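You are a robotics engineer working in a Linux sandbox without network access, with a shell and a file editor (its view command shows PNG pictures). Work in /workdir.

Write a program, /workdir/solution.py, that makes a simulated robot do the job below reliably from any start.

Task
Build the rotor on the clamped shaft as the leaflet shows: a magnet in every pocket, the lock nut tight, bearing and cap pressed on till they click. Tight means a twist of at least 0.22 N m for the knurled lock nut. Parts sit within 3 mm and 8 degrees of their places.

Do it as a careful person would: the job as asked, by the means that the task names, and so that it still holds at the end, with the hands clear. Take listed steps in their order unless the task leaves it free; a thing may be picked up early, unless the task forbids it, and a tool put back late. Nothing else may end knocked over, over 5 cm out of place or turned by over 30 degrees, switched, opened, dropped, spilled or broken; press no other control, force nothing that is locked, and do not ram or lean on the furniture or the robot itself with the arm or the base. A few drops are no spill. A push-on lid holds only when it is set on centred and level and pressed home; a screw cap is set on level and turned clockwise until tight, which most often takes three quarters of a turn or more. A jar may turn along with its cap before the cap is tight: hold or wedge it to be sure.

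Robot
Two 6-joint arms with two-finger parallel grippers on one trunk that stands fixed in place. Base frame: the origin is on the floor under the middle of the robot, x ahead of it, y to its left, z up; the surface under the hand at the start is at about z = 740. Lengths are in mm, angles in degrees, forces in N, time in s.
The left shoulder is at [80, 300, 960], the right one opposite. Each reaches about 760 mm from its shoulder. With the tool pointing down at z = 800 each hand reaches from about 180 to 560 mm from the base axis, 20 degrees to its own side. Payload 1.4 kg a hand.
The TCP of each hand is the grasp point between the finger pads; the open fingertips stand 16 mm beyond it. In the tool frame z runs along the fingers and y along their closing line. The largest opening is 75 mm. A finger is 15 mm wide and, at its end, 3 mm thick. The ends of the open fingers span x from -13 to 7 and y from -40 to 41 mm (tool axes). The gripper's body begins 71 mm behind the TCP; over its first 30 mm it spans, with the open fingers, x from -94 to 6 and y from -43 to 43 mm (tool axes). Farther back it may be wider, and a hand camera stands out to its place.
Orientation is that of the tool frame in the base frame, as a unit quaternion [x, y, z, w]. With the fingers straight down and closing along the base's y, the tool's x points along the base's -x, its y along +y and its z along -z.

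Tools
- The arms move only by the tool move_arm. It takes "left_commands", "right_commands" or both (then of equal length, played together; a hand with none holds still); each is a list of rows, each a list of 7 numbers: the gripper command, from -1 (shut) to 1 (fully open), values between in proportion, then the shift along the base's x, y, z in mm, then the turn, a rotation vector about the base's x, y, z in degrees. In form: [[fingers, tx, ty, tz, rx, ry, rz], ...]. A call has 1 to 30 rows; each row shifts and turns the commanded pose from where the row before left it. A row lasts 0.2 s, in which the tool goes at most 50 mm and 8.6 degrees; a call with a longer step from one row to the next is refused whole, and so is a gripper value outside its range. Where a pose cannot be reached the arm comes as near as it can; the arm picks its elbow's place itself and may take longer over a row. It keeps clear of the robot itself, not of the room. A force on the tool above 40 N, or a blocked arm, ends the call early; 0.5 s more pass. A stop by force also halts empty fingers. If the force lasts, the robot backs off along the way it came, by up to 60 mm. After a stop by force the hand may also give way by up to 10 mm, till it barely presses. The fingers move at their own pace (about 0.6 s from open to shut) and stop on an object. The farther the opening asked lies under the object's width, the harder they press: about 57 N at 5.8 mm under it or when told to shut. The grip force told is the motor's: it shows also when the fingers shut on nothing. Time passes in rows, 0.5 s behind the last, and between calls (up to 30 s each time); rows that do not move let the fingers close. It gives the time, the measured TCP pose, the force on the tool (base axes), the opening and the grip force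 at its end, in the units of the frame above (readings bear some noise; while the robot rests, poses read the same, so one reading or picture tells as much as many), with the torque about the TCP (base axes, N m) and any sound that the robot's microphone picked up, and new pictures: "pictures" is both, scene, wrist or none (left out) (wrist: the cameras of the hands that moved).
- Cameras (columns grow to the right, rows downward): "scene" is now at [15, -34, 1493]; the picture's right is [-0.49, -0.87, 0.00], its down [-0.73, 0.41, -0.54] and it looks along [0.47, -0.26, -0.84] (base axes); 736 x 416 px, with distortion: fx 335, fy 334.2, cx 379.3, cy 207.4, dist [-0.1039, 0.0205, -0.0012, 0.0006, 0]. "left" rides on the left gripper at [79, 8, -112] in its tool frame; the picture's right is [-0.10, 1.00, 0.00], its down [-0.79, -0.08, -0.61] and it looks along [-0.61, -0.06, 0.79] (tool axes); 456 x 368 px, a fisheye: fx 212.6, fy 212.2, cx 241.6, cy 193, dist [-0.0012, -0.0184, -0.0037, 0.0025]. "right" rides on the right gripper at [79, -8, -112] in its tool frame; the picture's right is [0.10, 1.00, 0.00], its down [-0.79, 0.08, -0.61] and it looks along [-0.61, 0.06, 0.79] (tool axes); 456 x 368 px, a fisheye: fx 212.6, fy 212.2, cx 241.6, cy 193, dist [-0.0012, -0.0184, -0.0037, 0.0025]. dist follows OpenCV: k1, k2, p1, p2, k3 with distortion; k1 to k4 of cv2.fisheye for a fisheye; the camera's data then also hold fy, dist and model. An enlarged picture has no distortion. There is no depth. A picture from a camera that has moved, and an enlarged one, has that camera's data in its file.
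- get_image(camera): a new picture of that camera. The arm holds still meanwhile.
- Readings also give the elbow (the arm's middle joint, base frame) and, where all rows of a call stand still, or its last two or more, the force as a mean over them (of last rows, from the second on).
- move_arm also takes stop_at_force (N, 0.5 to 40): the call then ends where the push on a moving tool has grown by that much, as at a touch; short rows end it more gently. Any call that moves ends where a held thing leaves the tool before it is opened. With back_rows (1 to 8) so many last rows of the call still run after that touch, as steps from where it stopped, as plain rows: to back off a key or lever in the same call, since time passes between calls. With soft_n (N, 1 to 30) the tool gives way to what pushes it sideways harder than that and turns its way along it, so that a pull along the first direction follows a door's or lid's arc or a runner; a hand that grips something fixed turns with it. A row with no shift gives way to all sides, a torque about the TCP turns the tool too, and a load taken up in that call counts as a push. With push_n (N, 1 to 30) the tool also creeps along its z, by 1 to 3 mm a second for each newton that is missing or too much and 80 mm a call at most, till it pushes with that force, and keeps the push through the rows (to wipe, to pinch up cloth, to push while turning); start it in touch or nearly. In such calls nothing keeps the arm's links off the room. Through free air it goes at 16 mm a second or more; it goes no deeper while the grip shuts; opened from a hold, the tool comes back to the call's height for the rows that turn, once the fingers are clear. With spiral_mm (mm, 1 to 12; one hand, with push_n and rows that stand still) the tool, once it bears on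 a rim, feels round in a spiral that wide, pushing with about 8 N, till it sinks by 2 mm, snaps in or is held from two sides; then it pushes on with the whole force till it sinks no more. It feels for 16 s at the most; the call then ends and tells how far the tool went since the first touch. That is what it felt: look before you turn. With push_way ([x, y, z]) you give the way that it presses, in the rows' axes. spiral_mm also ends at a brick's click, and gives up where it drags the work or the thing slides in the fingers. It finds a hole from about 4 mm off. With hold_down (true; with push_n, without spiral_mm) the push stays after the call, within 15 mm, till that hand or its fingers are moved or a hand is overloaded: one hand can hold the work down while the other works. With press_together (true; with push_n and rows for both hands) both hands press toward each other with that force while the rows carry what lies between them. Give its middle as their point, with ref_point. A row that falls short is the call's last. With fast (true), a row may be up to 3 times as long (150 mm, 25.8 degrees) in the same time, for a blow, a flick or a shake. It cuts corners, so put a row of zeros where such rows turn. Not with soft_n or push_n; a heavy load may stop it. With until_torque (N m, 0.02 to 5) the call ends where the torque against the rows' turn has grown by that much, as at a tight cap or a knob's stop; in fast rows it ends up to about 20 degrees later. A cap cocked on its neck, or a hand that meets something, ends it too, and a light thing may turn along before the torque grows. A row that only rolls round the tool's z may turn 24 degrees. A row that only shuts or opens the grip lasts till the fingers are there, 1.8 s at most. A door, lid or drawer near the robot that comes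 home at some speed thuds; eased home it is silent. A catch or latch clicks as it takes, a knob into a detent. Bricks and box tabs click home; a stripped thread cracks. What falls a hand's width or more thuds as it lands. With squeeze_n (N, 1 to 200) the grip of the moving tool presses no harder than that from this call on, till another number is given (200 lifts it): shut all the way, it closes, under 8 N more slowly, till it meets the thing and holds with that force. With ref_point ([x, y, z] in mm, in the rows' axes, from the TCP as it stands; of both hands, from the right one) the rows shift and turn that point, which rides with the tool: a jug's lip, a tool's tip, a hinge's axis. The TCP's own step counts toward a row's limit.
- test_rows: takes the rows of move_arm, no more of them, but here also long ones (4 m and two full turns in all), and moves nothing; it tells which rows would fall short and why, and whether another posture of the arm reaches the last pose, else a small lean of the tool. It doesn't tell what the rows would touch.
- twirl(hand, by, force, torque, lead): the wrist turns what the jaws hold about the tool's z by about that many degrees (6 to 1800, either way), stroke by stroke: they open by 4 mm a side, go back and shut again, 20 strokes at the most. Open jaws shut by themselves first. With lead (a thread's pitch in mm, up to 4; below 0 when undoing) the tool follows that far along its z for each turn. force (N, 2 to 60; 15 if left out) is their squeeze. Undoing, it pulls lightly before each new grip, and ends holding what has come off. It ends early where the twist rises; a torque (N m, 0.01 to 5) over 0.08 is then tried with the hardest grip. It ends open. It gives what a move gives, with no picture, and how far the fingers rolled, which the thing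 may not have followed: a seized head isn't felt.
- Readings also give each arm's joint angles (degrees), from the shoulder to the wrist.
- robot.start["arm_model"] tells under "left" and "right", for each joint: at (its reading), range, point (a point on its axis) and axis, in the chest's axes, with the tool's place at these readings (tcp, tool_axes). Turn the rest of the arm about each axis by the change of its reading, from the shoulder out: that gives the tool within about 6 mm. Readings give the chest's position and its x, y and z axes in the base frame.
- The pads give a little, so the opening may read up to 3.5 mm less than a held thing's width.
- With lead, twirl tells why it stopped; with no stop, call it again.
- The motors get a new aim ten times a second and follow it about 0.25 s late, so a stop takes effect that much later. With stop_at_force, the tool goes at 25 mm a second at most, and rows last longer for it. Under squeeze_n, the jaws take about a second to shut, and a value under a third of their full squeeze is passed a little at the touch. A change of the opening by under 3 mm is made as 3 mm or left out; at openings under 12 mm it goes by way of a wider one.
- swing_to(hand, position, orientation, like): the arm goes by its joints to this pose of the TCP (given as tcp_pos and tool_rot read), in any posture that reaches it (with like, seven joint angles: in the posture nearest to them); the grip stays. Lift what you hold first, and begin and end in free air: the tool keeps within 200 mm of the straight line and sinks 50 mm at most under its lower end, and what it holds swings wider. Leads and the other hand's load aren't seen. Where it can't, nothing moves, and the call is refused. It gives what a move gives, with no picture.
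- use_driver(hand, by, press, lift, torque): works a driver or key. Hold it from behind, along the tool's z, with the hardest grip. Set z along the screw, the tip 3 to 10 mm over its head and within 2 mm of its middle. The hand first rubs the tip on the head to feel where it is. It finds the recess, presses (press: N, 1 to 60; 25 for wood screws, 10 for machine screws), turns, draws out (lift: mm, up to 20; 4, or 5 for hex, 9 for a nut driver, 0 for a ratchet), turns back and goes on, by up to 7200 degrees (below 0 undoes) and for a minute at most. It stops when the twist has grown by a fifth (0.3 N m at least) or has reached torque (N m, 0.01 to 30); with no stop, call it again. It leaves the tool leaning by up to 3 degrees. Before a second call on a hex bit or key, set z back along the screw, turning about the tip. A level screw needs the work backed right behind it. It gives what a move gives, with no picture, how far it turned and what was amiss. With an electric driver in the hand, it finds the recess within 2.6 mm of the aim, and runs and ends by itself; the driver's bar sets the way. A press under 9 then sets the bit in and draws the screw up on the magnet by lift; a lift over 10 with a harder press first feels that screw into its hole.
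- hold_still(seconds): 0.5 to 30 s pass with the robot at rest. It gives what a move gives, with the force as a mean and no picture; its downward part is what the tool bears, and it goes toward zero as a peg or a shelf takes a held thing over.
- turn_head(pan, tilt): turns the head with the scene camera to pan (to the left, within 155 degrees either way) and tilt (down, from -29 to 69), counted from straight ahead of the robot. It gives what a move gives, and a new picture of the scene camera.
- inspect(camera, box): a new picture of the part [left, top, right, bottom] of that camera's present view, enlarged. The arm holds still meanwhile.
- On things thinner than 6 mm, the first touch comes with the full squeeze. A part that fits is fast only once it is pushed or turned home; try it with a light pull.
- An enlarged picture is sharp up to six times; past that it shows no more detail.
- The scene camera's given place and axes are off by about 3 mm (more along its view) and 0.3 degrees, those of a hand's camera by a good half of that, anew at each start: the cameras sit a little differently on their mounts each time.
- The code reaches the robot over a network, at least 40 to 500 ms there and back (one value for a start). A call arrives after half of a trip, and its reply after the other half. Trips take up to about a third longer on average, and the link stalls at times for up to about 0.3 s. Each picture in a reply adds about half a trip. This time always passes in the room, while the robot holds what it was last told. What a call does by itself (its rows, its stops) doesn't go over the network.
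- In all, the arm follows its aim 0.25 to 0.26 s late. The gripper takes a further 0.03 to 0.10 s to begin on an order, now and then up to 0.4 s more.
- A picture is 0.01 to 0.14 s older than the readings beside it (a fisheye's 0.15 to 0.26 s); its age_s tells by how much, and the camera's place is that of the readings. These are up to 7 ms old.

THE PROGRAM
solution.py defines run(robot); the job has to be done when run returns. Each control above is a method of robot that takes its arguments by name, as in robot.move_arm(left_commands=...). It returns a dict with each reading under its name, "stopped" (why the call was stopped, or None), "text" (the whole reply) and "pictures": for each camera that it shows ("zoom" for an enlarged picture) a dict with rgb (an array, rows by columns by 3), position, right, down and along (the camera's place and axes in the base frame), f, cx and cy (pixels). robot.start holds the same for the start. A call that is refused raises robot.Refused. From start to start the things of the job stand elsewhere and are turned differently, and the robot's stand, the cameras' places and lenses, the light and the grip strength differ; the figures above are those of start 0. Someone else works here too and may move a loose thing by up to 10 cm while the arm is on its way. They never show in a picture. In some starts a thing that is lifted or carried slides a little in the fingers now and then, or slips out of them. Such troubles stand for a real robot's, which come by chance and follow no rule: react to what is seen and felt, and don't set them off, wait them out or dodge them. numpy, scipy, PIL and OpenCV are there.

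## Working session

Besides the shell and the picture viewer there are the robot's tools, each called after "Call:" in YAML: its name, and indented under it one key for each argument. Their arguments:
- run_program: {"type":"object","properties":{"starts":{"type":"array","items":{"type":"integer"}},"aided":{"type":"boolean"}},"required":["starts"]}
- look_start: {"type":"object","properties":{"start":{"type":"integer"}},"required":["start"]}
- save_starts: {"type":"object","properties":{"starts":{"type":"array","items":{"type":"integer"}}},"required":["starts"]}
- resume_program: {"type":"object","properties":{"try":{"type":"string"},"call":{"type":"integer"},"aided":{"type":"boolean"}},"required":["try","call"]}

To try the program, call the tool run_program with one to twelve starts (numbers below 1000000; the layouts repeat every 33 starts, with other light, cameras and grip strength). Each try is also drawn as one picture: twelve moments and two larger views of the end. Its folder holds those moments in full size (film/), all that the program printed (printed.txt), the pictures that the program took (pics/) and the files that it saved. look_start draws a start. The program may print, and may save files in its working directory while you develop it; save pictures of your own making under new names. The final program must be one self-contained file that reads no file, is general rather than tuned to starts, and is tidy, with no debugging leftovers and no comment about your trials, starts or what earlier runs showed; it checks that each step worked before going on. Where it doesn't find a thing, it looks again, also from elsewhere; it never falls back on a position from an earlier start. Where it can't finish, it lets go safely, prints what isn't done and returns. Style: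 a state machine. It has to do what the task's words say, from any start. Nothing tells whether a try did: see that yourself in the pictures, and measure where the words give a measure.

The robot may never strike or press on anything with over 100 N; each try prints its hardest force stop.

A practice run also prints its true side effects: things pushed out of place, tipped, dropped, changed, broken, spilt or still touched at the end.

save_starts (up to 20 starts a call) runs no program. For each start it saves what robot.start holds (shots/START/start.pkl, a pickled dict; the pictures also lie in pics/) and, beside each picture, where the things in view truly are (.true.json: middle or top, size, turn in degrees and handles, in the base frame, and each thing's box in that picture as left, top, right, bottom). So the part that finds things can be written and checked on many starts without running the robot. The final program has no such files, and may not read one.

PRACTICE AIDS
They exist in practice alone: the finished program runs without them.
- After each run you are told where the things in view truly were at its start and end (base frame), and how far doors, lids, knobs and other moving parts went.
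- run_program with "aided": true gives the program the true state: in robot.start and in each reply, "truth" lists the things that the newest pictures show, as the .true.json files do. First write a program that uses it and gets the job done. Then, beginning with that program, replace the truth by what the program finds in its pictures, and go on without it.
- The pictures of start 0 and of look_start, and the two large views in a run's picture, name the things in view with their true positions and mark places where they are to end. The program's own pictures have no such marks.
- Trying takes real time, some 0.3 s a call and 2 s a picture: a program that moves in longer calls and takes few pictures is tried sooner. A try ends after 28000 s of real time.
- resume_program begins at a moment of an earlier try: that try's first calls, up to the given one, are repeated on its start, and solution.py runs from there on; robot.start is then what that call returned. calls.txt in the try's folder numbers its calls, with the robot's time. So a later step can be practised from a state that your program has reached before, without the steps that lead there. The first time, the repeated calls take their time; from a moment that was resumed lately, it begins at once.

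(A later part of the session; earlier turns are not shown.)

```bash
cd /workdir; sed -n 421,820p src/p7_job.py
```

```text
                       for place in self.due() for turn in range(0, 360, kind.symmetry)]
            cost, place, turn = min(options, key=lambda option: option[0])
            note("carry", cost, place.pocket, turn)
            if np.isfinite(cost):
                move.place, self.held = place, self.held @ rot_z(-turn)
                move.seated_grip = inv(self.held)
                return {MAGNET: self.insert_magnet, NUT: self.start_nut, BEARING: self.press_on,
                        CAP: self.press_on}.get(kind, self.slide_on)
        return self.put_down

    def measure_held(self):
        arm, kind = self.arm, self.kind
        shot = arm.look_at(apply(self.part_pose(), [0, 0, kind.height / 2]), kind.radius + 13)
        guess = shot.tool @ self.held
        edges = magnet_edges(shot.eye(guess), held=True) if kind is MAGNET else kind.edges(shot.eye(guess))
        _, shifted = search(shot, edges, guess, 7 * shot.scale(pos(guess)), 2.5)[0]
        ray = unit(pos(guess) - pos(shot.pose))
        starts = [guess] + [shift(*farther * ray) @ shifted for farther in (-4, 0, 4)]
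        matches = [refit(shot, kind, pose, [3, 3, 3, 2, 2, 2], guess, edges) for pose in starts]
        if kind is not MAGNET and max(match.share for match in matches) < 0.8:
            for angle in (-14, -7, 7, 14):
                tilted = turned(guess, kind.middle(guess), angle * shot.tool[:3, 1])
                _, pose = slide_fallen(shot, kind, tilted, 6)
                matches.append(refit(shot, kind, pose, [3, 3, 3, 3, 3, 2], tilted))
                matches[-1].share -= 0.1
        match = max(matches, key=lambda match: match.share - 0.015 * np.linalg.norm(pos(match.pose) - pos(guess)))
        note("held", match.share, inv(guess) @ match.pose, shot=shot, edges=edges, match=match)
        if not self.holding():
            raise Setback("the %s is not in the hand" % kind.name)
        if match.share > 0.6:
            self.held = inv(shot.tool) @ match.pose

    def let_go(self, opening):
        self.held, self.arm.load = None, 0.0
        self.arm.relax()
        self.arm.set_jaws(opening)

    def set_down(self, pose):
        """Sets the held part down and lifts the hand off it. Gives the part's pose."""
        arm, tool = self.arm, self.tool_for(pose)
        self.come_over(arm, raised(tool, HOVER))
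        arm.descend(tool, (24, 12, 5))
        arm.move(raised(tool, -5), speed=15.0)
        pose = self.part_pose()
        note("down", pose, self.kind.corners(pose)[:, 2].min())
        self.let_go(max(self.kind.opening, arm.width + RESCUE_PLAY))
        arm.lift(30)
        self.withdraw()
        return pose

    def put_down(self):
        """Sets the part on the bench, for the other hand or for another grip."""
        thing, kind, grip = self.move.thing, self.kind, inv(self.held)
        if thing.fallen:
            _, pose = Rescue(self.bench, self.arms, thing).rest_for(self.arm, grip)
        else:
            pose = self.planner(kind).stop_for(self.arm, grip, self.move.place)
        if pose is None:
            raise Setback("there is no room to put the %s down" % kind.name)
        thing.pose = kind.grounded(kind.squared(self.set_down(pose), 40))
        thing.relays, thing.slot = thing.relays + 1, None
        self.bench.things.append(thing)
        if thing.relays > 6:
            raise Setback("no grip takes the %s to its place" % kind.name)
        return self.choose

    # ---- states: building

    def height(self):
        """The height of the held part's underside over the bench."""
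        return self.part_pose()[2, 3] - self.base[2, 3]

    def tool_at(self, height, aside=(0.0, 0.0), turn=0.0):
        """The tool's pose that has the held part on the shaft's axis at this height."""
        return self.tool_for(shift(*aside, height) @ self.base @ rot_z(turn))

    def sight_plate(self):
        """Sets base, the plate's pose as the working arm sees it from where it is."""
        shot = self.arm.look_at(apply(self.plate, [0, 0, 10]), 85)
        edges = plate_edges(None)
        _, pose = search(shot, edges, self.plate, 6 * shot.scale(pos(self.plate)), 1.5)[0]
        match = fit(shot, edges, pose, [3, 3, 2, 0.3, 0.3, 1], (5, 4, 3, 2, 2), self.plate)
        note("plate", match.share, inv(self.plate) @ match.pose, shot=shot, edges=edges, match=match)
        self.base = upright(pos(match.pose), yaw_of(match.pose)) if match.share > 0.35 else self.plate

    def sight_seated(self, place, sigma, reach=4.0):
        """Fits the part that should be in this place. Gives the match and the place's pose."""
        kind, seat = place.kind, raised(self.base, place.stack)
        shot = self.arm.look_at(apply(seat, [0, 0, kind.height]), kind.radius + 8)
        edges = kind.edges(shot.eye(seat))
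        _, pose = search(shot, edges, seat, reach * shot.scale(pos(seat)), 2.0)[0]
        match = refit(shot, kind, pose, sigma, seat, edges)
        note("seated", kind.name, match.share, inv(seat) @ match.pose, shot=shot, edges=edges, match=match)
        return match, seat

    def line_up(self):
        """Hovers the held part over the shaft, and finds the axis at the rotor's top."""
        self.base = self.plate
        self.come_over(self.arm, self.tool_at(TIP + 14))
        self.arm.steer(self.tool_at(TIP + 12))
        self.measure_held()
        self.sight_plate()
        if self.top is not None:
            match, seat = self.sight_seated(self.top, [2, 2, 0.05, 0.05, 0.05, 1])
            if match.share > 0.3:
                self.base = shift(*(pos(match.pose) - pos(seat))[:2]) @ self.base

    def work_past(self, step):
        """Lowers the held part past a step of the shaft. Where it rests on the step, it is rubbed to and fro."""
        arm = self.arm
        arm.move(self.tool_at(step - 5), speed=15.0)
        way = heading(pos(self.base) - pos(self.part_pose()))
        note("touch", step, inv(self.base) @ self.part_pose(), arm.force)
        for stroke in range(8):
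            along = rot_z(way + 205 * stroke)[:3, 0]
            for reach in (6, 9, 12, 15):
                if step - 2.5 <= self.height() < step - 1.6:
                    arm.move(self.tool_at(step - 8), speed=15.0)
                if self.height() < step - 2.5:
                    return
                arm.move(self.tool_at(step - 4.5, reach * along[:2], reach * (-1) ** stroke / 2), speed=20.0)
                note("rub", stroke, reach, inv(self.base) @ self.part_pose(), arm.force)
                if (pos(self.part_pose()) - pos(self.base)) @ along > 2.5:
                    break
        raise Setback("the %s does not go onto the shaft" % self.kind.name)

    def slide_on(self):
        """Lowers a disc or a core over the shaft, as far as the hand can follow it."""
        arm, kind, seat = self.arm, self.kind, self.move.place.stack
        self.line_up()
        arm.descend(self.tool_at(0), (TIP + 6, 130, 118, 110))
        note("over", inv(self.base) @ self.part_pose())
        if seat > SHOULDER - 8:
            arm.move(self.tool_at(seat - 2), speed=15.0)
            self.resume = self.centre_disc
            self.let_go(kind.opening)
            return self.centre_disc
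        self.work_past(SHOULDER)
        lowest = TIP - 74 / -self.tool_at(0)[2, 2] - kind.grip - 7.5
        arm.move(self.tool_at(SHOULDER - 10), self.tool_at(lowest - 3 if lowest > seat + 3 else seat - 8), speed=25.0)
        note("low", inv(self.base) @ self.part_pose())
        self.resume = self.check_seat
        self.let_go(kind.opening)
        return self.check_seat

    def sweep(self, arm, kind, height, leans):
        """The widest run of facings, falling, in which the arm can hold a part on the shaft: a function and the run."""
        best = None
        for lean in leans:
            def tool(facing, sink=0.0, lean=lean):
                return upright(pos(self.base) + (height - sink) * UP) @ grip_pose(kind, facing, lean)

            facings = arm.radial(pos(self.base)) + np.arange(90, -91, -5)
            free = "".join("-+"[min(arm.margin(raised(tool(facing), h)) for h in (0, 25)) > 3] for facing in facings)
            run = max(free.split("-"), key=len)
            spare = max(0, len(run) - 25) // 2
            run = facings[free.index(run) + spare:][:min(len(run), 25)]
            if best is None or len(run) > len(best[1]):
                best = tool, run
        if len(best[1]) < 5:
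            raise Setback("the hand cannot turn about the shaft")
        return best

    def centre_disc(self):
        """Closes the jaws round the top disc and the core under it, which draws the disc off the shaft's shoulder."""
        arm, facing, self.resume = self.arm, yaw_of(self.arm.pose()) + 180, self.check_seat
        self.rise(SHOULDER + 25)
        tool, facings = self.sweep(arm, DISC, self.move.place.stack - 3.5, (15, 25, 35, 45))
        tool = tool(max(facings[1:-1], key=lambda other: abs(np.sin(np.radians(other - facing)))))
        arm.set_jaws(72)
        self.come_over(arm, raised(tool, HOVER))
        arm.descend(tool, (22, 8, 0))
        arm.set_jaws(0)
        note("squeeze", arm.width)
        self.let_go(72)
        return self.check_seat

    def check_seat(self):
        """Looks whether the part has come to lie in its place."""
        place = self.move.place
        self.rise(np.clip(self.arm.pose()[2, 3] - TABLE + 14, 122, TIP + 40))
        self.sight_plate()
        match, seat = self.sight_seated(place, [0.5, 0.5, 4, 1, 1, 2], 7.0)
        least = {DISC: 0.33, CORE: 0.45}.get(place.kind)
        if least and (match.share < least or abs(match.pose[2, 3] - seat[2, 3]) > 3.2):
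            self.resume, self.lost_at = None, pos(seat)
            raise Setback("the %s does not lie in its place" % place.kind.name)
        return self.place_done

    def sight_pocket(self):
        """The pose of the pocket that is being filled as the working arm sees it, and how much of its rim shows."""
        place = self.move.place
        guess = self.plate @ shift(z=place.stack - CORE.height)
        shot = self.arm.look_at(apply(guess, [0, 0, CORE.height]), 36)
        edges = core_edges(None)
        _, pose = search(shot, edges, guess, 7 * shot.scale(pos(guess)), 2.0)[0]
        match = max((fit(shot, edges, pose @ rot_z(turn), [3, 3, 1.5, 0.5, 0.5, 3], (8, 5, 3, 2, 2), guess)
                     for turn in (0, -5, 5)), key=share_of)
        note("core", match.share, inv(guess) @ match.pose, shot=shot, edges=edges, match=match)
        pocket = match.pose @ rot_z(60 * place.pocket) @ shift(POCKET_RADIUS, 0, CORE.height)
        if match.share < 0.4:
            return self.bench.seat_of(place), 0.0
        return pocket, np.split(match.hits, 6)[place.pocket].mean()

    def insert_magnet(self):
        arm, place = self.arm, self.move.place
        self.move.at_pocket = True
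        over = self.tool_for(raised(self.bench.seat_of(place), 18))
        entries = [entry for cost, entry in self.bench.entries(arm, place, inv(self.held)) if np.isfinite(cost)]
        self.come_over(arm, raised(over, 4))
        for entry in (entries * 2)[:2]:
            arm.steer(over)
            self.measure_held()
            pocket, _ = self.sight_pocket()
            if self.feel_into(pocket, entry):
                self.release_magnet(pocket)
                return self.check_pocket
            arm.move(self.tool_for(raised(pocket, 4)), self.tool_for(raised(pocket, 15)), speed=30.0)
        raise Setback("the magnet does not go into its pocket")

    def release_magnet(self, pocket):
        """Opens the jaws a little. A finger on the shaft's side is tipped away from it, so that it cannot jam."""
        arm, width = self.arm, MAGNET.width(inv(self.held))
        arm.move(self.tool_for(raised(pocket, -9)), speed=20.0)
        note("in", inv(pocket) @ self.part_pose())
        tipped = turned(arm.pose(), apply(arm.pose(), [0, 0, 12]), 7 * pocket[:3, 1] * (width < 9))
        arm.sag[:], arm.jaws, self.held, self.resume = 0, width + 8, None, self.check_pocket
        arm.move(arm.pose(), tipped, speed=35.0)
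        note("open", arm.width, arm.force, arm.reply[arm.name + "_wrist_torque"])
        self.rise(TIP + 12)

    def feel_into(self, pocket, entry):
        """Dips a corner of the magnet into the pocket, draws it into the pocket's corner and rights the magnet."""
        def corner():
            return apply(inv(pocket) @ self.part_pose(), entry.corner) * entry.mirror

        arm, landing = self.arm, self.tool_for(pocket @ entry.pose(LANDING))
        height = next((height for height in (28, 22, 17) if arm.margin(raised(landing, height)) > 0), 13)
        arm.move(raised(landing, height), speed=80.0)
        arm.descend(landing, (12, 7, 3))
        note("over", corner(), self.move.place.pocket, arm.name, MAGNET.width(inv(self.held)), tilt_of(self.held @ rot_x(180)), entry.mirror[1])
        arm.move(self.tool_for(pocket @ entry.pose(LANDING - 2.5 * UP)), speed=15.0)
        note("push", corner())
        for x, y, tipped, force in PUSHES:
            arm.press(self.tool_for(pocket @ entry.pose((x, y, min(corner()[2], -1)), tipped)),
                      apply(self.held, entry.corner * tipped), pocket[:3, :3] @ (entry.mirror * force))
            note("push", corner(), arm.force @ pocket[:3, :3])
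            if tipped == 0 and corner()[2] < -6.5:
                return True
            if np.abs(corner()[:2] - [2.5, 9]).max() > 7:
                break
        return False

    def check_pocket(self):
        """Looks from where the shaft does not hide the pocket. A magnet that stands out hides the pocket's rim."""
        arm, place = self.arm, self.move.place
        seat = self.bench.seat_of(place)
        rim = apply(seat, [[-2.8, y, 1] for y in (-9, 0, 9)])
        for turn in (0, 30, -30, 55, -55, 80, -80):
            view = arm.within_reach(seat @ rot_z(turn) @ inv(seat) @ arm.pose())
            if view is not None and self.bench.unhidden(pos(view @ arm.mount), rim, place.stack):
                arm.move(view, rest=1)
                break
        _, shown = self.sight_pocket()
        note("rim", turn, shown)
        self.move.checks += 1
        if shown < 0.7 and self.move.checks < 3:
            return self.tap_magnet
        if shown < 0.4:
            self.resume, self.lost_at = None, pos(seat)
            raise Setback("the magnet is not home in its pocket")
        return self.place_done

    def tap_magnet(self):
        """Pushes a magnet that has stuck in its pocket down with the shut fingertips."""
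        arm, grip = self.arm, self.move.seated_grip
        arm.set_jaws(0)
        arm.travel(raised(self.bench.seat_of(self.move.place) @ grip, TIP - self.move.place.stack))
        tool = raised(self.sight_pocket()[0] @ grip, -MAGNET.grip)
        arm.descend(tool, (40, 30, 22))
        arm.move(raised(tool, -5), speed=15.0)
        self.rise(TIP + 12)
        return self.check_pocket

    def complete(self, place):
        self.todo.remove(place)
        self.setbacks, self.resume, self.lost_at = 0, None, None
        if place.kind is not MAGNET:
            self.top = place
        if place.kind in (DISC, CORE):
            self.bench.stack = place.stack + place.kind.height

    def place_done(self):
        self.complete(self.move.place)
        self.withdraw()
        return self.choose

    def start_nut(self):
        """Sets the nut on the start of the thread."""
        self.line_up()
        self.arm.descend(self.tool_at(0), (TIP + 6, 139, 135))
        self.work_past(SEAT)
        self.work_past(THREAD)
        self.arm.move(self.tool_at(THREAD - 13), speed=15.0)
        note("nut", inv(self.base) @ self.part_pose(), self.arm.force)
        self.strokes, self.resume = 0, self.regain_nut
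        self.let_go(NUT.opening)
        return self.run_down

    def regain_nut(self):
        """Brings the open hand down round the nut on the thread again."""
        tool, facings = self.sweep(self.arm, NUT, self.move.place.stack, NUT_LEANS)
        self.arm.set_jaws(NUT.opening)
        self.come_over(self.arm, raised(tool(facings[0]), HOVER))
        self.arm.descend(tool(facings[0]), (25, 12))
        return self.run_down

    def grip_nut(self):
        """Grips the nut as far back as the hand can turn. Gives the stroke's poses and facings as sweep does."""
        arm = self.arm
        tool, facings = self.sweep(arm, NUT, self.move.place.stack, NUT_LEANS)
        back = facings[facings > facings[0] - wrap(facings[0] - yaw_of(arm.pose()) - 180) % 360][::-1]
        arm.move(*[tool(facing, -5) for facing in back], tool(facings[0]), speed=100.0)
        arm.steer(tool(facings[0]))
        arm.steer(tool(facings[0]))
        arm.set_jaws(0)
        if not arm.holds(2 * NUT.radius):
            raise Setback("the grip on the nut missed")
        return tool, facings

    def run_down(self):
        """Turns the nut clockwise by one stroke."""
        self.strokes += 1
        if self.strokes > 70:
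            raise Setback("the nut does not come tight")
        tool, facings = self.grip_nut()
        reply = self.arm.move(*[tool(facing, 2) for facing in facings[1:]], speed=70.0, until_torque=0.35)
        note("stroke", self.strokes, len(facings), self.arm.pose()[2, 3], reply["stopped"] is not None)
        self.let_go(NUT.opening)
        return self.tighten if reply["stopped"] else self.run_down

    def tighten(self):
        """Turns on in small steps till the twist is well over what is asked, friction and all."""
        arm, twists = self.arm, [0.0]
        tool, facings = self.grip_nut()
        for facing in np.arange(facings[0], facings[-1], -3.0):
            twists.append(arm.move(tool(facing, 1), speed=30.0, rest=2)[arm.name + "_wrist_torque"][2])
            if np.mean(twists[-2:]) > TIGHT:
                break
        note("twists", np.array(twists))
        self.let_go(NUT.opening)
        if np.mean(twists[-2:]) <= TIGHT:
            return self.run_down
        self.resume = self.check_seat
        return self.check_seat

    def press_on(self):
        """Sets the bearing or the cap on its seat and presses harder and harder till it clicks."""
        arm, seat = self.arm, self.move.place.stack
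        step = SEAT if self.kind is BEARING else TIP
        self.line_up()
        arm.descend(self.tool_at(0), (TIP + 8, step + 4, step + 2))
        self.work_past(step)
        clicked = False
        for force in range(4, 37, 4):
            clicked = "heard" in arm.press(self.tool_at(seat), pos(self.held), -force * UP, rest=1)
            note("press", force, inv(self.base) @ self.part_pose(), arm.force, arm.reply.get("heard"))
            if clicked or arm.force[2] > 32:
                break
        arm.move(self.tool_at(seat - 2), speed=60.0)
        note("eased", inv(self.base) @ self.part_pose(), arm.force)
        if not clicked:
            raise Setback("the %s did not click" % self.kind.name)
        self.resume = self.check_seat
        self.let_go(self.kind.opening)
        return self.check_seat

    def finish(self):
        self.clear_view()


def run(robot):
    job = Job(robot)
    state = job.start
    while state is not None:
        state = job.step(state)
    if job.todo:
        print("Not done: %s (%s)" % (", ".join(place.kind.name for place in job.todo), job.trouble))
    else:
        print("The rotor is built.")


def note(*items, **things):
    pass
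```

```bash
cd /workdir; cat src/p1_geometry.py src/p2_vision.py
```

```text
"""Builds the magnet rotor on the clamped shaft.

The head camera finds the shaft and the parts, and the hand cameras find them again from close by; both fit models of
the parts' edges. A planner picks arm and grip for each part, and a state machine, Job, carries the steps out and checks
them. A part that has been moved or has slipped is searched for, stood up again if need be, and built in.
"""
import itertools
import math
from functools import lru_cache

import cv2
import numpy as np
from scipy.optimize import least_squares, linear_sum_assignment
from scipy.spatial.transform import Rotation

# ------------------------------------------------------------------ geometry
# Lengths are in mm and angles in degrees. Poses are 4 x 4 matrices.

UP = np.array([0.0, 0.0, 1.0])


def unit(v):
    return np.asarray(v, float) / (np.linalg.norm(v) + 1e-12)


def wrap(angle):
    return (angle + 180.0) % 360.0 - 180.0


def heading(v):
    return float(np.degrees(np.arctan2(v[1], v[0])))


def shift(x=0.0, y=0.0, z=0.0):
    pose = np.eye(4)
    pose[:3, 3] = x, y, z
    return pose


def _about(i, j, angle):
    pose = np.eye(4)
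    c, s = np.cos(np.radians(angle)), np.sin(np.radians(angle))
    pose[i, i], pose[i, j], pose[j, i], pose[j, j] = c, -s, s, c
    return pose


def rot_x(angle):
    return _about(1, 2, angle)


def rot_y(angle):
    return _about(2, 0, angle)


def rot_z(angle):
    return _about(0, 1, angle)


def make_pose(rotation, position):
    pose = np.eye(4)
    pose[:3, :3], pose[:3, 3] = rotation, position
    return pose


def inv(pose):
    return make_pose(pose[:3, :3].T, -pose[:3, :3].T @ pose[:3, 3])


def pos(pose):
    return pose[:3, 3].copy()


def apply(pose, points):
    return np.asarray(points, float) @ pose[:3, :3].T + pose[:3, 3]


def yaw_of(pose):
    return heading(pose[:3, 0])


def tilt_of(pose):
    return float(np.degrees(np.arccos(np.clip(pose[2, 2], -1, 1))))


def upright(position, yaw=0.0):
    return shift(*position) @ rot_z(yaw)


def nudge(pose, step):
    """The pose shifted by step[:3] and turned about its origin by the rotation vector step[3:]."""
    turn = cv2.Rodrigues(np.radians(np.asarray(step[3:6], float)))[0]
    return make_pose(turn @ pose[:3, :3], pose[:3, 3] + step[:3])


def step_between(a, b):
    """The step that nudges pose a onto pose b."""
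    turn = Rotation.from_matrix(b[:3, :3] @ a[:3, :3].T).as_rotvec(degrees=True)
    return np.r_[b[:3, 3] - a[:3, 3], turn]


def raised(pose, height):
    return shift(z=height) @ pose


def turned(pose, point, turn):
    """The pose, turned about a point by a rotation vector."""
    return shift(*point) @ nudge(np.eye(4), np.r_[0, 0, 0, turn]) @ shift(*-point) @ pose


def level_frame(across, up):
    """The rotation that has its y along across and its z as near to up as can be."""
    ahead = unit(np.cross(across, up))
    return np.c_[ahead, across, np.cross(ahead, across)]


def tool_pose(position, facing, lean=0.0):
    """Fingers down and tipped by lean towards the heading facing; the hand camera trails behind."""
    return shift(*position) @ rot_z(facing) @ rot_y(180.0 - lean)


# ---------------------------------------------------------------- kinematics

UPPER_ARM, FOREARM, FOREARM_BEND, WRIST = 264.0, 252.25, -13.76, 74.0
FLANGE_TO_TCP = shift(44.0, 0.0, 166.2)
JOINT_LOW = np.array([-148.0, -88.0, 26.0, -86.0, 4.0, -116.0])
JOINT_HIGH = np.array([173.0, 118.0, 173.0, 85.5, 176.0, 116.0])


def shoulder(side):
    return np.array([60.0, 300.0 * side, 960.0])


def spare_angle(joints, straighter=0.0):
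    """How many degrees the joints keep from their limits, and the elbow from being nearly straight."""
    return float(np.minimum(joints - JOINT_LOW + [0, 0, straighter, 0, 0, 0], JOINT_HIGH - joints).min())


def forward(side, q):
    """TCP pose for six joint angles; side is 1 for the left arm and -1 for the right."""
    return (shift(*shoulder(side)) @ rot_z(-side * q[0]) @ shift(20.0) @ rot_y(q[1]) @ shift(z=UPPER_ARM)
            @ rot_y(q[2] + FOREARM_BEND) @ shift(z=FOREARM) @ rot_y(q[3] - FOREARM_BEND) @ shift(z=WRIST)
            @ rot_x(side * (90.0 - q[4])) @ rot_z(-side * q[5]) @ FLANGE_TO_TCP)


def inverse(side, pose):
    """Joint angles for a TCP pose; the arm is stretched out where it is too short."""
    x, y, z = (pose[:3, 3] - pose[:3, :3] @ FLANGE_TO_TCP[:3, 3] - shoulder(side)).tolist()
    pan = math.atan2(y, x)
    ahead = math.cos(pan) * pose[0, 2] + math.sin(pan) * pose[1, 2]
    aside = (math.cos(pan) * pose[1, :3] - math.sin(pan) * pose[0, :3]).tolist()
    pitch = math.atan2(ahead, pose[2, 2]) % math.tau
    swing, roll = math.asin(min(max(aside[2], -1.0), 1.0)), math.atan2(aside[0], aside[1])
    out, up = math.hypot(x, y) - 20.0 - WRIST * math.sin(pitch), z - WRIST * math.cos(pitch)
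    bend = math.acos(min(max((out ** 2 + up ** 2 - UPPER_ARM ** 2 - FOREARM ** 2) / (2 * UPPER_ARM * FOREARM), -1), 1))
    lift = math.atan2(out, up) - math.atan2(FOREARM * math.sin(bend), UPPER_ARM + FOREARM * math.cos(bend))
    elbow = bend - math.radians(FOREARM_BEND)
    return np.degrees([-side * pan, lift, elbow, pitch - lift - elbow, math.pi / 2 + side * swing, -side * roll])


# -------------------------------------------------------------------- vision
# A model is an array of edge points, one a row: position, tangent, outward
# direction, the colour channel that shows the edge, and the sign of that
# channel's change going outward (0 for either).

BRIGHT, GREEN, RED, YELLOW, PALE, ANY = range(6)
CHANNEL_MIX = np.float32([[0, 0, 0, 1], [-1.75, 2.5, -0.75, 0], [1.5, -1.5, 0, 0], [0.6, 0.6, -1.2, 0],
                          [-1.4, 2, -0.6, 1]]).T


def line(a, b, out, channel, sign, count=8, trim=0.1):
    a, b = np.array(a, float), np.array(b, float)
    points = a + np.linspace(trim, 1 - trim, count)[:, None] * (b - a)
    return np.c_[points, np.tile(np.r_[unit(b - a), out, channel, sign], (count, 1))]


def ring(radius, z, channel, sign, count=36, arc=(0.0, 360.0)):
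    angle = np.radians(arc[0] + (np.arange(count) + 0.5) / count * (arc[1] - arc[0]))
    c, s, o = np.cos(angle), np.sin(angle), np.zeros(count)
    return np.c_[radius * c, radius * s, o + z, -s, c, o, c, s, o, o + channel, o + sign]


def rectangle(half_x, half_y, z, channel, sign, spacing=3.0):
    sides = []
    for k, (a, b) in enumerate([(half_x, half_y), (half_y, half_x)] * 2):
        edge = line([a, -b, z], [a, b, z], [1, 0, 0], channel, sign, max(2, round(2 * b / spacing)), min(0.3, 1 / b))
        sides.append(placed(rot_z(90 * k), edge))
    return np.vstack(sides)


def flanks(radius, low, high, eye, channel=ANY, sign=0, count=8):
    """The two lines that bound an upright cylinder as seen from eye."""
    half = np.degrees(np.arccos(min(radius / (np.hypot(eye[0], eye[1]) + 1e-9), 1.0)))
    edge = line([radius, 0, low], [radius, 0, high], [1, 0, 0], channel, sign, count, 0.0)
    return np.vstack([placed(rot_z(heading(eye) + way * half), edge) for way in (1, -1)])


def placed(pose, edges):
    turn = pose[:3, :3].T
    return np.c_[edges[:, :3] @ turn + pose[:3, 3], edges[:, 3:6] @ turn, edges[:, 6:9] @ turn, edges[:, 9:]]


def camera_pose(picture):
    u, _, v = np.linalg.svd(np.array([picture["right"], picture["down"], picture["along"]], float).T)
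    return make_pose(u @ v, picture["position"])


def lens_pixels(picture, points):
    """Where points, given in the camera's frame, show in a picture of any of the lens models."""
    points = np.atleast_2d(points)
    x, y = points[:, 0] / np.maximum(points[:, 2], 1e-3), points[:, 1] / np.maximum(points[:, 2], 1e-3)
    r = np.hypot(x, y) + 1e-12
    if picture.get("model") == "fisheye":
        angle = np.arctan(r)
        scale = angle * (1 + sum(k * angle ** (2 * i + 2) for i, k in enumerate(picture["dist"]))) / r
    elif "dist" in picture:
        scale = 1 + picture["dist"][0] * r ** 2 + picture["dist"][1] * r ** 4
    else:
        scale = 1.0
    return np.c_[picture["f"] * x * scale + picture["cx"], picture["f"] * y * scale + picture["cy"]]


class Shot:
    """An undistorted picture, with the pose of its camera."""

    def __init__(self, picture, pose):
        self.rgb, self.f, self.cx, self.cy = picture["rgb"], picture["f"], picture["cx"], picture["cy"]
        self.pose = pose
        self.height, self.width = self.rgb.shape[:2]
        smooth = cv2.GaussianBlur(self.rgb.astype(np.float32), (0, 0), 0.7)
        self.levels = np.dstack([smooth + 12, smooth.mean(2) + 25])
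        self.channels = np.log(self.levels) @ CHANNEL_MIX
        self._slopes = {}

    def eye(self, frame):
        """The camera's place in the given frame."""
        return apply(inv(frame), pos(self.pose))

    def pixels(self, points):
        local = (np.atleast_2d(points) - self.pose[:3, 3]) @ self.pose[:3, :3]
        return self.f * local[:, :2] / local[:, 2:] + [self.cx, self.cy]

    def ray(self, pixel):
        return unit(self.pose[:3, :3] @ [(pixel[0] - self.cx) / self.f, (pixel[1] - self.cy) / self.f, 1.0])

    def on_level(self, pixel, z):
        ray = self.ray(pixel)
        return pos(self.pose) + ray * (z - self.pose[2, 3]) / ray[2]

    def scale(self, point):
        """Pixels a millimetre at that point."""
        return self.f / apply(inv(self.pose), point)[2]

    def inside(self, pixels, margin=2):
        return ((pixels > margin) & (pixels < [self.width - 1 - margin, self.height - 1 - margin])).all(1)

    def sample(self, points):
        return self.sample_at(self.pixels(points))

    def sample_at(self, pixels):
        at = pixels.astype(np.float32)[None]
        return cv2.remap(self.channels, at[..., 0], at[..., 1], cv2.INTER_LINEAR, borderMode=cv2.BORDER_REPLICATE)[0]

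    def project(self, edges):
        """Pixels and outward normals of edge points."""
        at = self.pixels(edges[:, :3])
        along = self.pixels(edges[:, :3] + 0.05 * edges[:, 3:6]) - at
        out = self.pixels(edges[:, :3] + 0.05 * edges[:, 6:9]) - at
        normal = np.c_[along[:, 1], -along[:, 0]] / (np.linalg.norm(along, axis=1)[:, None] + 1e-12)
        return at, normal * np.where((normal * out).sum(1) < 0, -1, 1)[:, None]

    def slopes(self, blur):
        if blur not in self._slopes:
            soft = cv2.GaussianBlur(self.channels, (0, 0), blur)
            dx, dy = cv2.Sobel(soft, -1, 1, 0) * blur / 8, cv2.Sobel(soft, -1, 0, 1) * blur / 8
            size = np.hypot(dx, dy) + 0.05
            self._slopes[blur] = (dx / size).transpose(2, 0, 1).copy(), (dy / size).transpose(2, 0, 1).copy()
        return self._slopes[blur]

    def votes(self, edges, reach, blur):
        """How well the edges match at each shift within reach (pixels): scores, x shifts, y shifts."""
        dx, dy = self.slopes(blur)
        stride = max(1, int(blur / 1.2))
        offsets = [np.arange(-int(r / stride), int(r / stride) + 1) * stride for r in np.broadcast_to(reach, 2)]
        score = np.zeros((len(offsets[1]), len(offsets[0])), np.float32)
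        at, normals = self.project(edges)
        for (x, y), (nx, ny), (channel, sign) in zip(np.round(at).astype(int), normals.tolist(),
                                                     edges[:, 9:].astype(int).tolist()):
            i0, i1 = np.searchsorted(offsets[0], [-x, self.width - x])
            j0, j1 = np.searchsorted(offsets[1], [-y, self.height - y])
            if i1 > i0 and j1 > j0:
                part = (BRIGHT if channel == ANY else channel,
                        slice(y + offsets[1][j0], y + offsets[1][j1 - 1] + 1, stride),
                        slice(x + offsets[0][i0], x + offsets[0][i1 - 1] + 1, stride))
                match = dx[part] * nx + dy[part] * ny
                score[j0:j1, i0:i1] += match * sign if sign else np.abs(match) - 0.2
        return score / len(edges), offsets[0], offsets[1]

    def probe(self, edges, reach, floor=0.02):
        """The picture's edge nearest to each model point along its normal: pixels, normals, weights."""
        at, normal = self.project(edges)
        offsets = np.arange(-reach - 1, reach + 1.01, 0.5)
        across = np.c_[-normal[:, 1], normal[:, 0]]
        profile = 0
        for aside in (-1.2, 0.0, 1.2):
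            xy = (at[:, None] + offsets[None, :, None] * normal[:, None] + aside * across[:, None]).astype(np.float32)
            profile = profile + cv2.remap(self.levels, xy[..., 0], xy[..., 1], cv2.INTER_LINEAR,
                                          borderMode=cv2.BORDER_REPLICATE) / 3
        slopes = (profile[:, 4:] - profile[:, :-4]) / (2 * profile.mean(1, keepdims=True)) @ CHANNEL_MIX
        offsets = offsets[2:-2]
        rows, channel, sign = np.arange(len(at)), edges[:, 9].astype(int), edges[:, 10:]
        slope = slopes[rows, :, np.minimum(channel, PALE)]
        slope = np.where(sign == 0, np.abs(slope), slope * sign)
        slope = np.where((channel == PALE)[:, None], slopes[..., :2].max(2), slope)
        slope = np.where((channel == ANY)[:, None], np.linalg.norm(slopes[..., :2], axis=2), slope)
        middle = slope[:, 1:-1]
        peaks = (middle >= slope[:, :-2]) & (middle > slope[:, 2:]) & (middle > floor)
        merit = peaks * middle * np.exp(-0.5 * (offsets[1:-1] / (0.7 * reach)) ** 2)
        best = merit.argmax(1) + 1
        a, b, c = slope[rows, best - 1], slope[rows, best], slope[rows, best + 1]
        offset = offsets[best] + 0.5 * np.clip(0.5 * (a - c) / np.minimum(a - 2 * b + c, -1e-9), -1, 1)
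        weight = peaks.any(1) * self.inside(at) * np.minimum(b / (3 * floor), 1)
        return at + offset[:, None] * normal, normal, weight


class Match:
    """A fitted pose, the share of the model's points that lie on edges, and which these are."""

    def __init__(self, pose, share, hits=None):
        self.pose, self.share, self.hits = pose, share, hits


def share_of(match):
    return match.share


def fit(shot, edges, pose, sigma, reaches=(6, 4, 3, 2, 2), prior=None, slack=0.15):
    """Fits a model's pose to a shot.

    sigma is how far the pose may be from prior, along and about its own axes; slack is how rough the edges are.
    """
    near = max(1.3, slack * shot.scale(pos(pose)))
    prior = pose if prior is None else prior
    stiffness = np.diag(1 / np.asarray(sigma, float) ** 2)
    state = step_between(np.eye(4), inv(prior) @ pose)

    def pose_at(x):
        return prior @ nudge(np.eye(4), x)

    for reach in reaches:
        found, normal, trust = shot.probe(placed(pose_at(state), edges), max(reach, math.ceil(near)))

        def misses(x):
            return ((shot.pixels(apply(pose_at(x), edges[:, :3])) - found) * normal).sum(1)

        miss = misses(state)
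        jacobian = np.stack([(misses(state + 1e-3 * e) - miss) / 1e-3 for e in np.eye(6)], 1)
        change = np.zeros(6)
        for _ in range(6):
            weight = trust / (1 + ((miss + jacobian @ change) / max(0.55 * near, 0.3 * reach)) ** 2) ** 2
            normal_matrix = (jacobian * weight[:, None]).T @ jacobian + stiffness
            change = -np.linalg.solve(normal_matrix, jacobian.T @ (weight * miss) + stiffness @ state)
        state = state + change
        hits = (trust > 0) & (np.abs(miss + jacobian @ change) < near)
    return Match(pose_at(state), hits.mean(), hits)


def search(shot, edges, pose, reach, blur=2.0, count=1, apart=20):
    """Slides the model over the shot, level with pose. Gives the best places as (score, pose)."""
    score, xs, ys = shot.votes(placed(pose, edges), reach, blur)
    middle = apply(pose, edges[:, :3].mean(0))
    found = []
    for _ in range(count):
        j, i = np.unravel_index(score.argmax(), score.shape)
        moved = shot.on_level(shot.pixels(middle)[0] + [xs[i], ys[j]], middle[2])
        found.append((float(score[j, i]), shift(*(moved - middle)) @ pose))
        score[np.hypot(xs[None] - xs[i], ys[:, None] - ys[j]) < apart] = -1.0
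    return found
```

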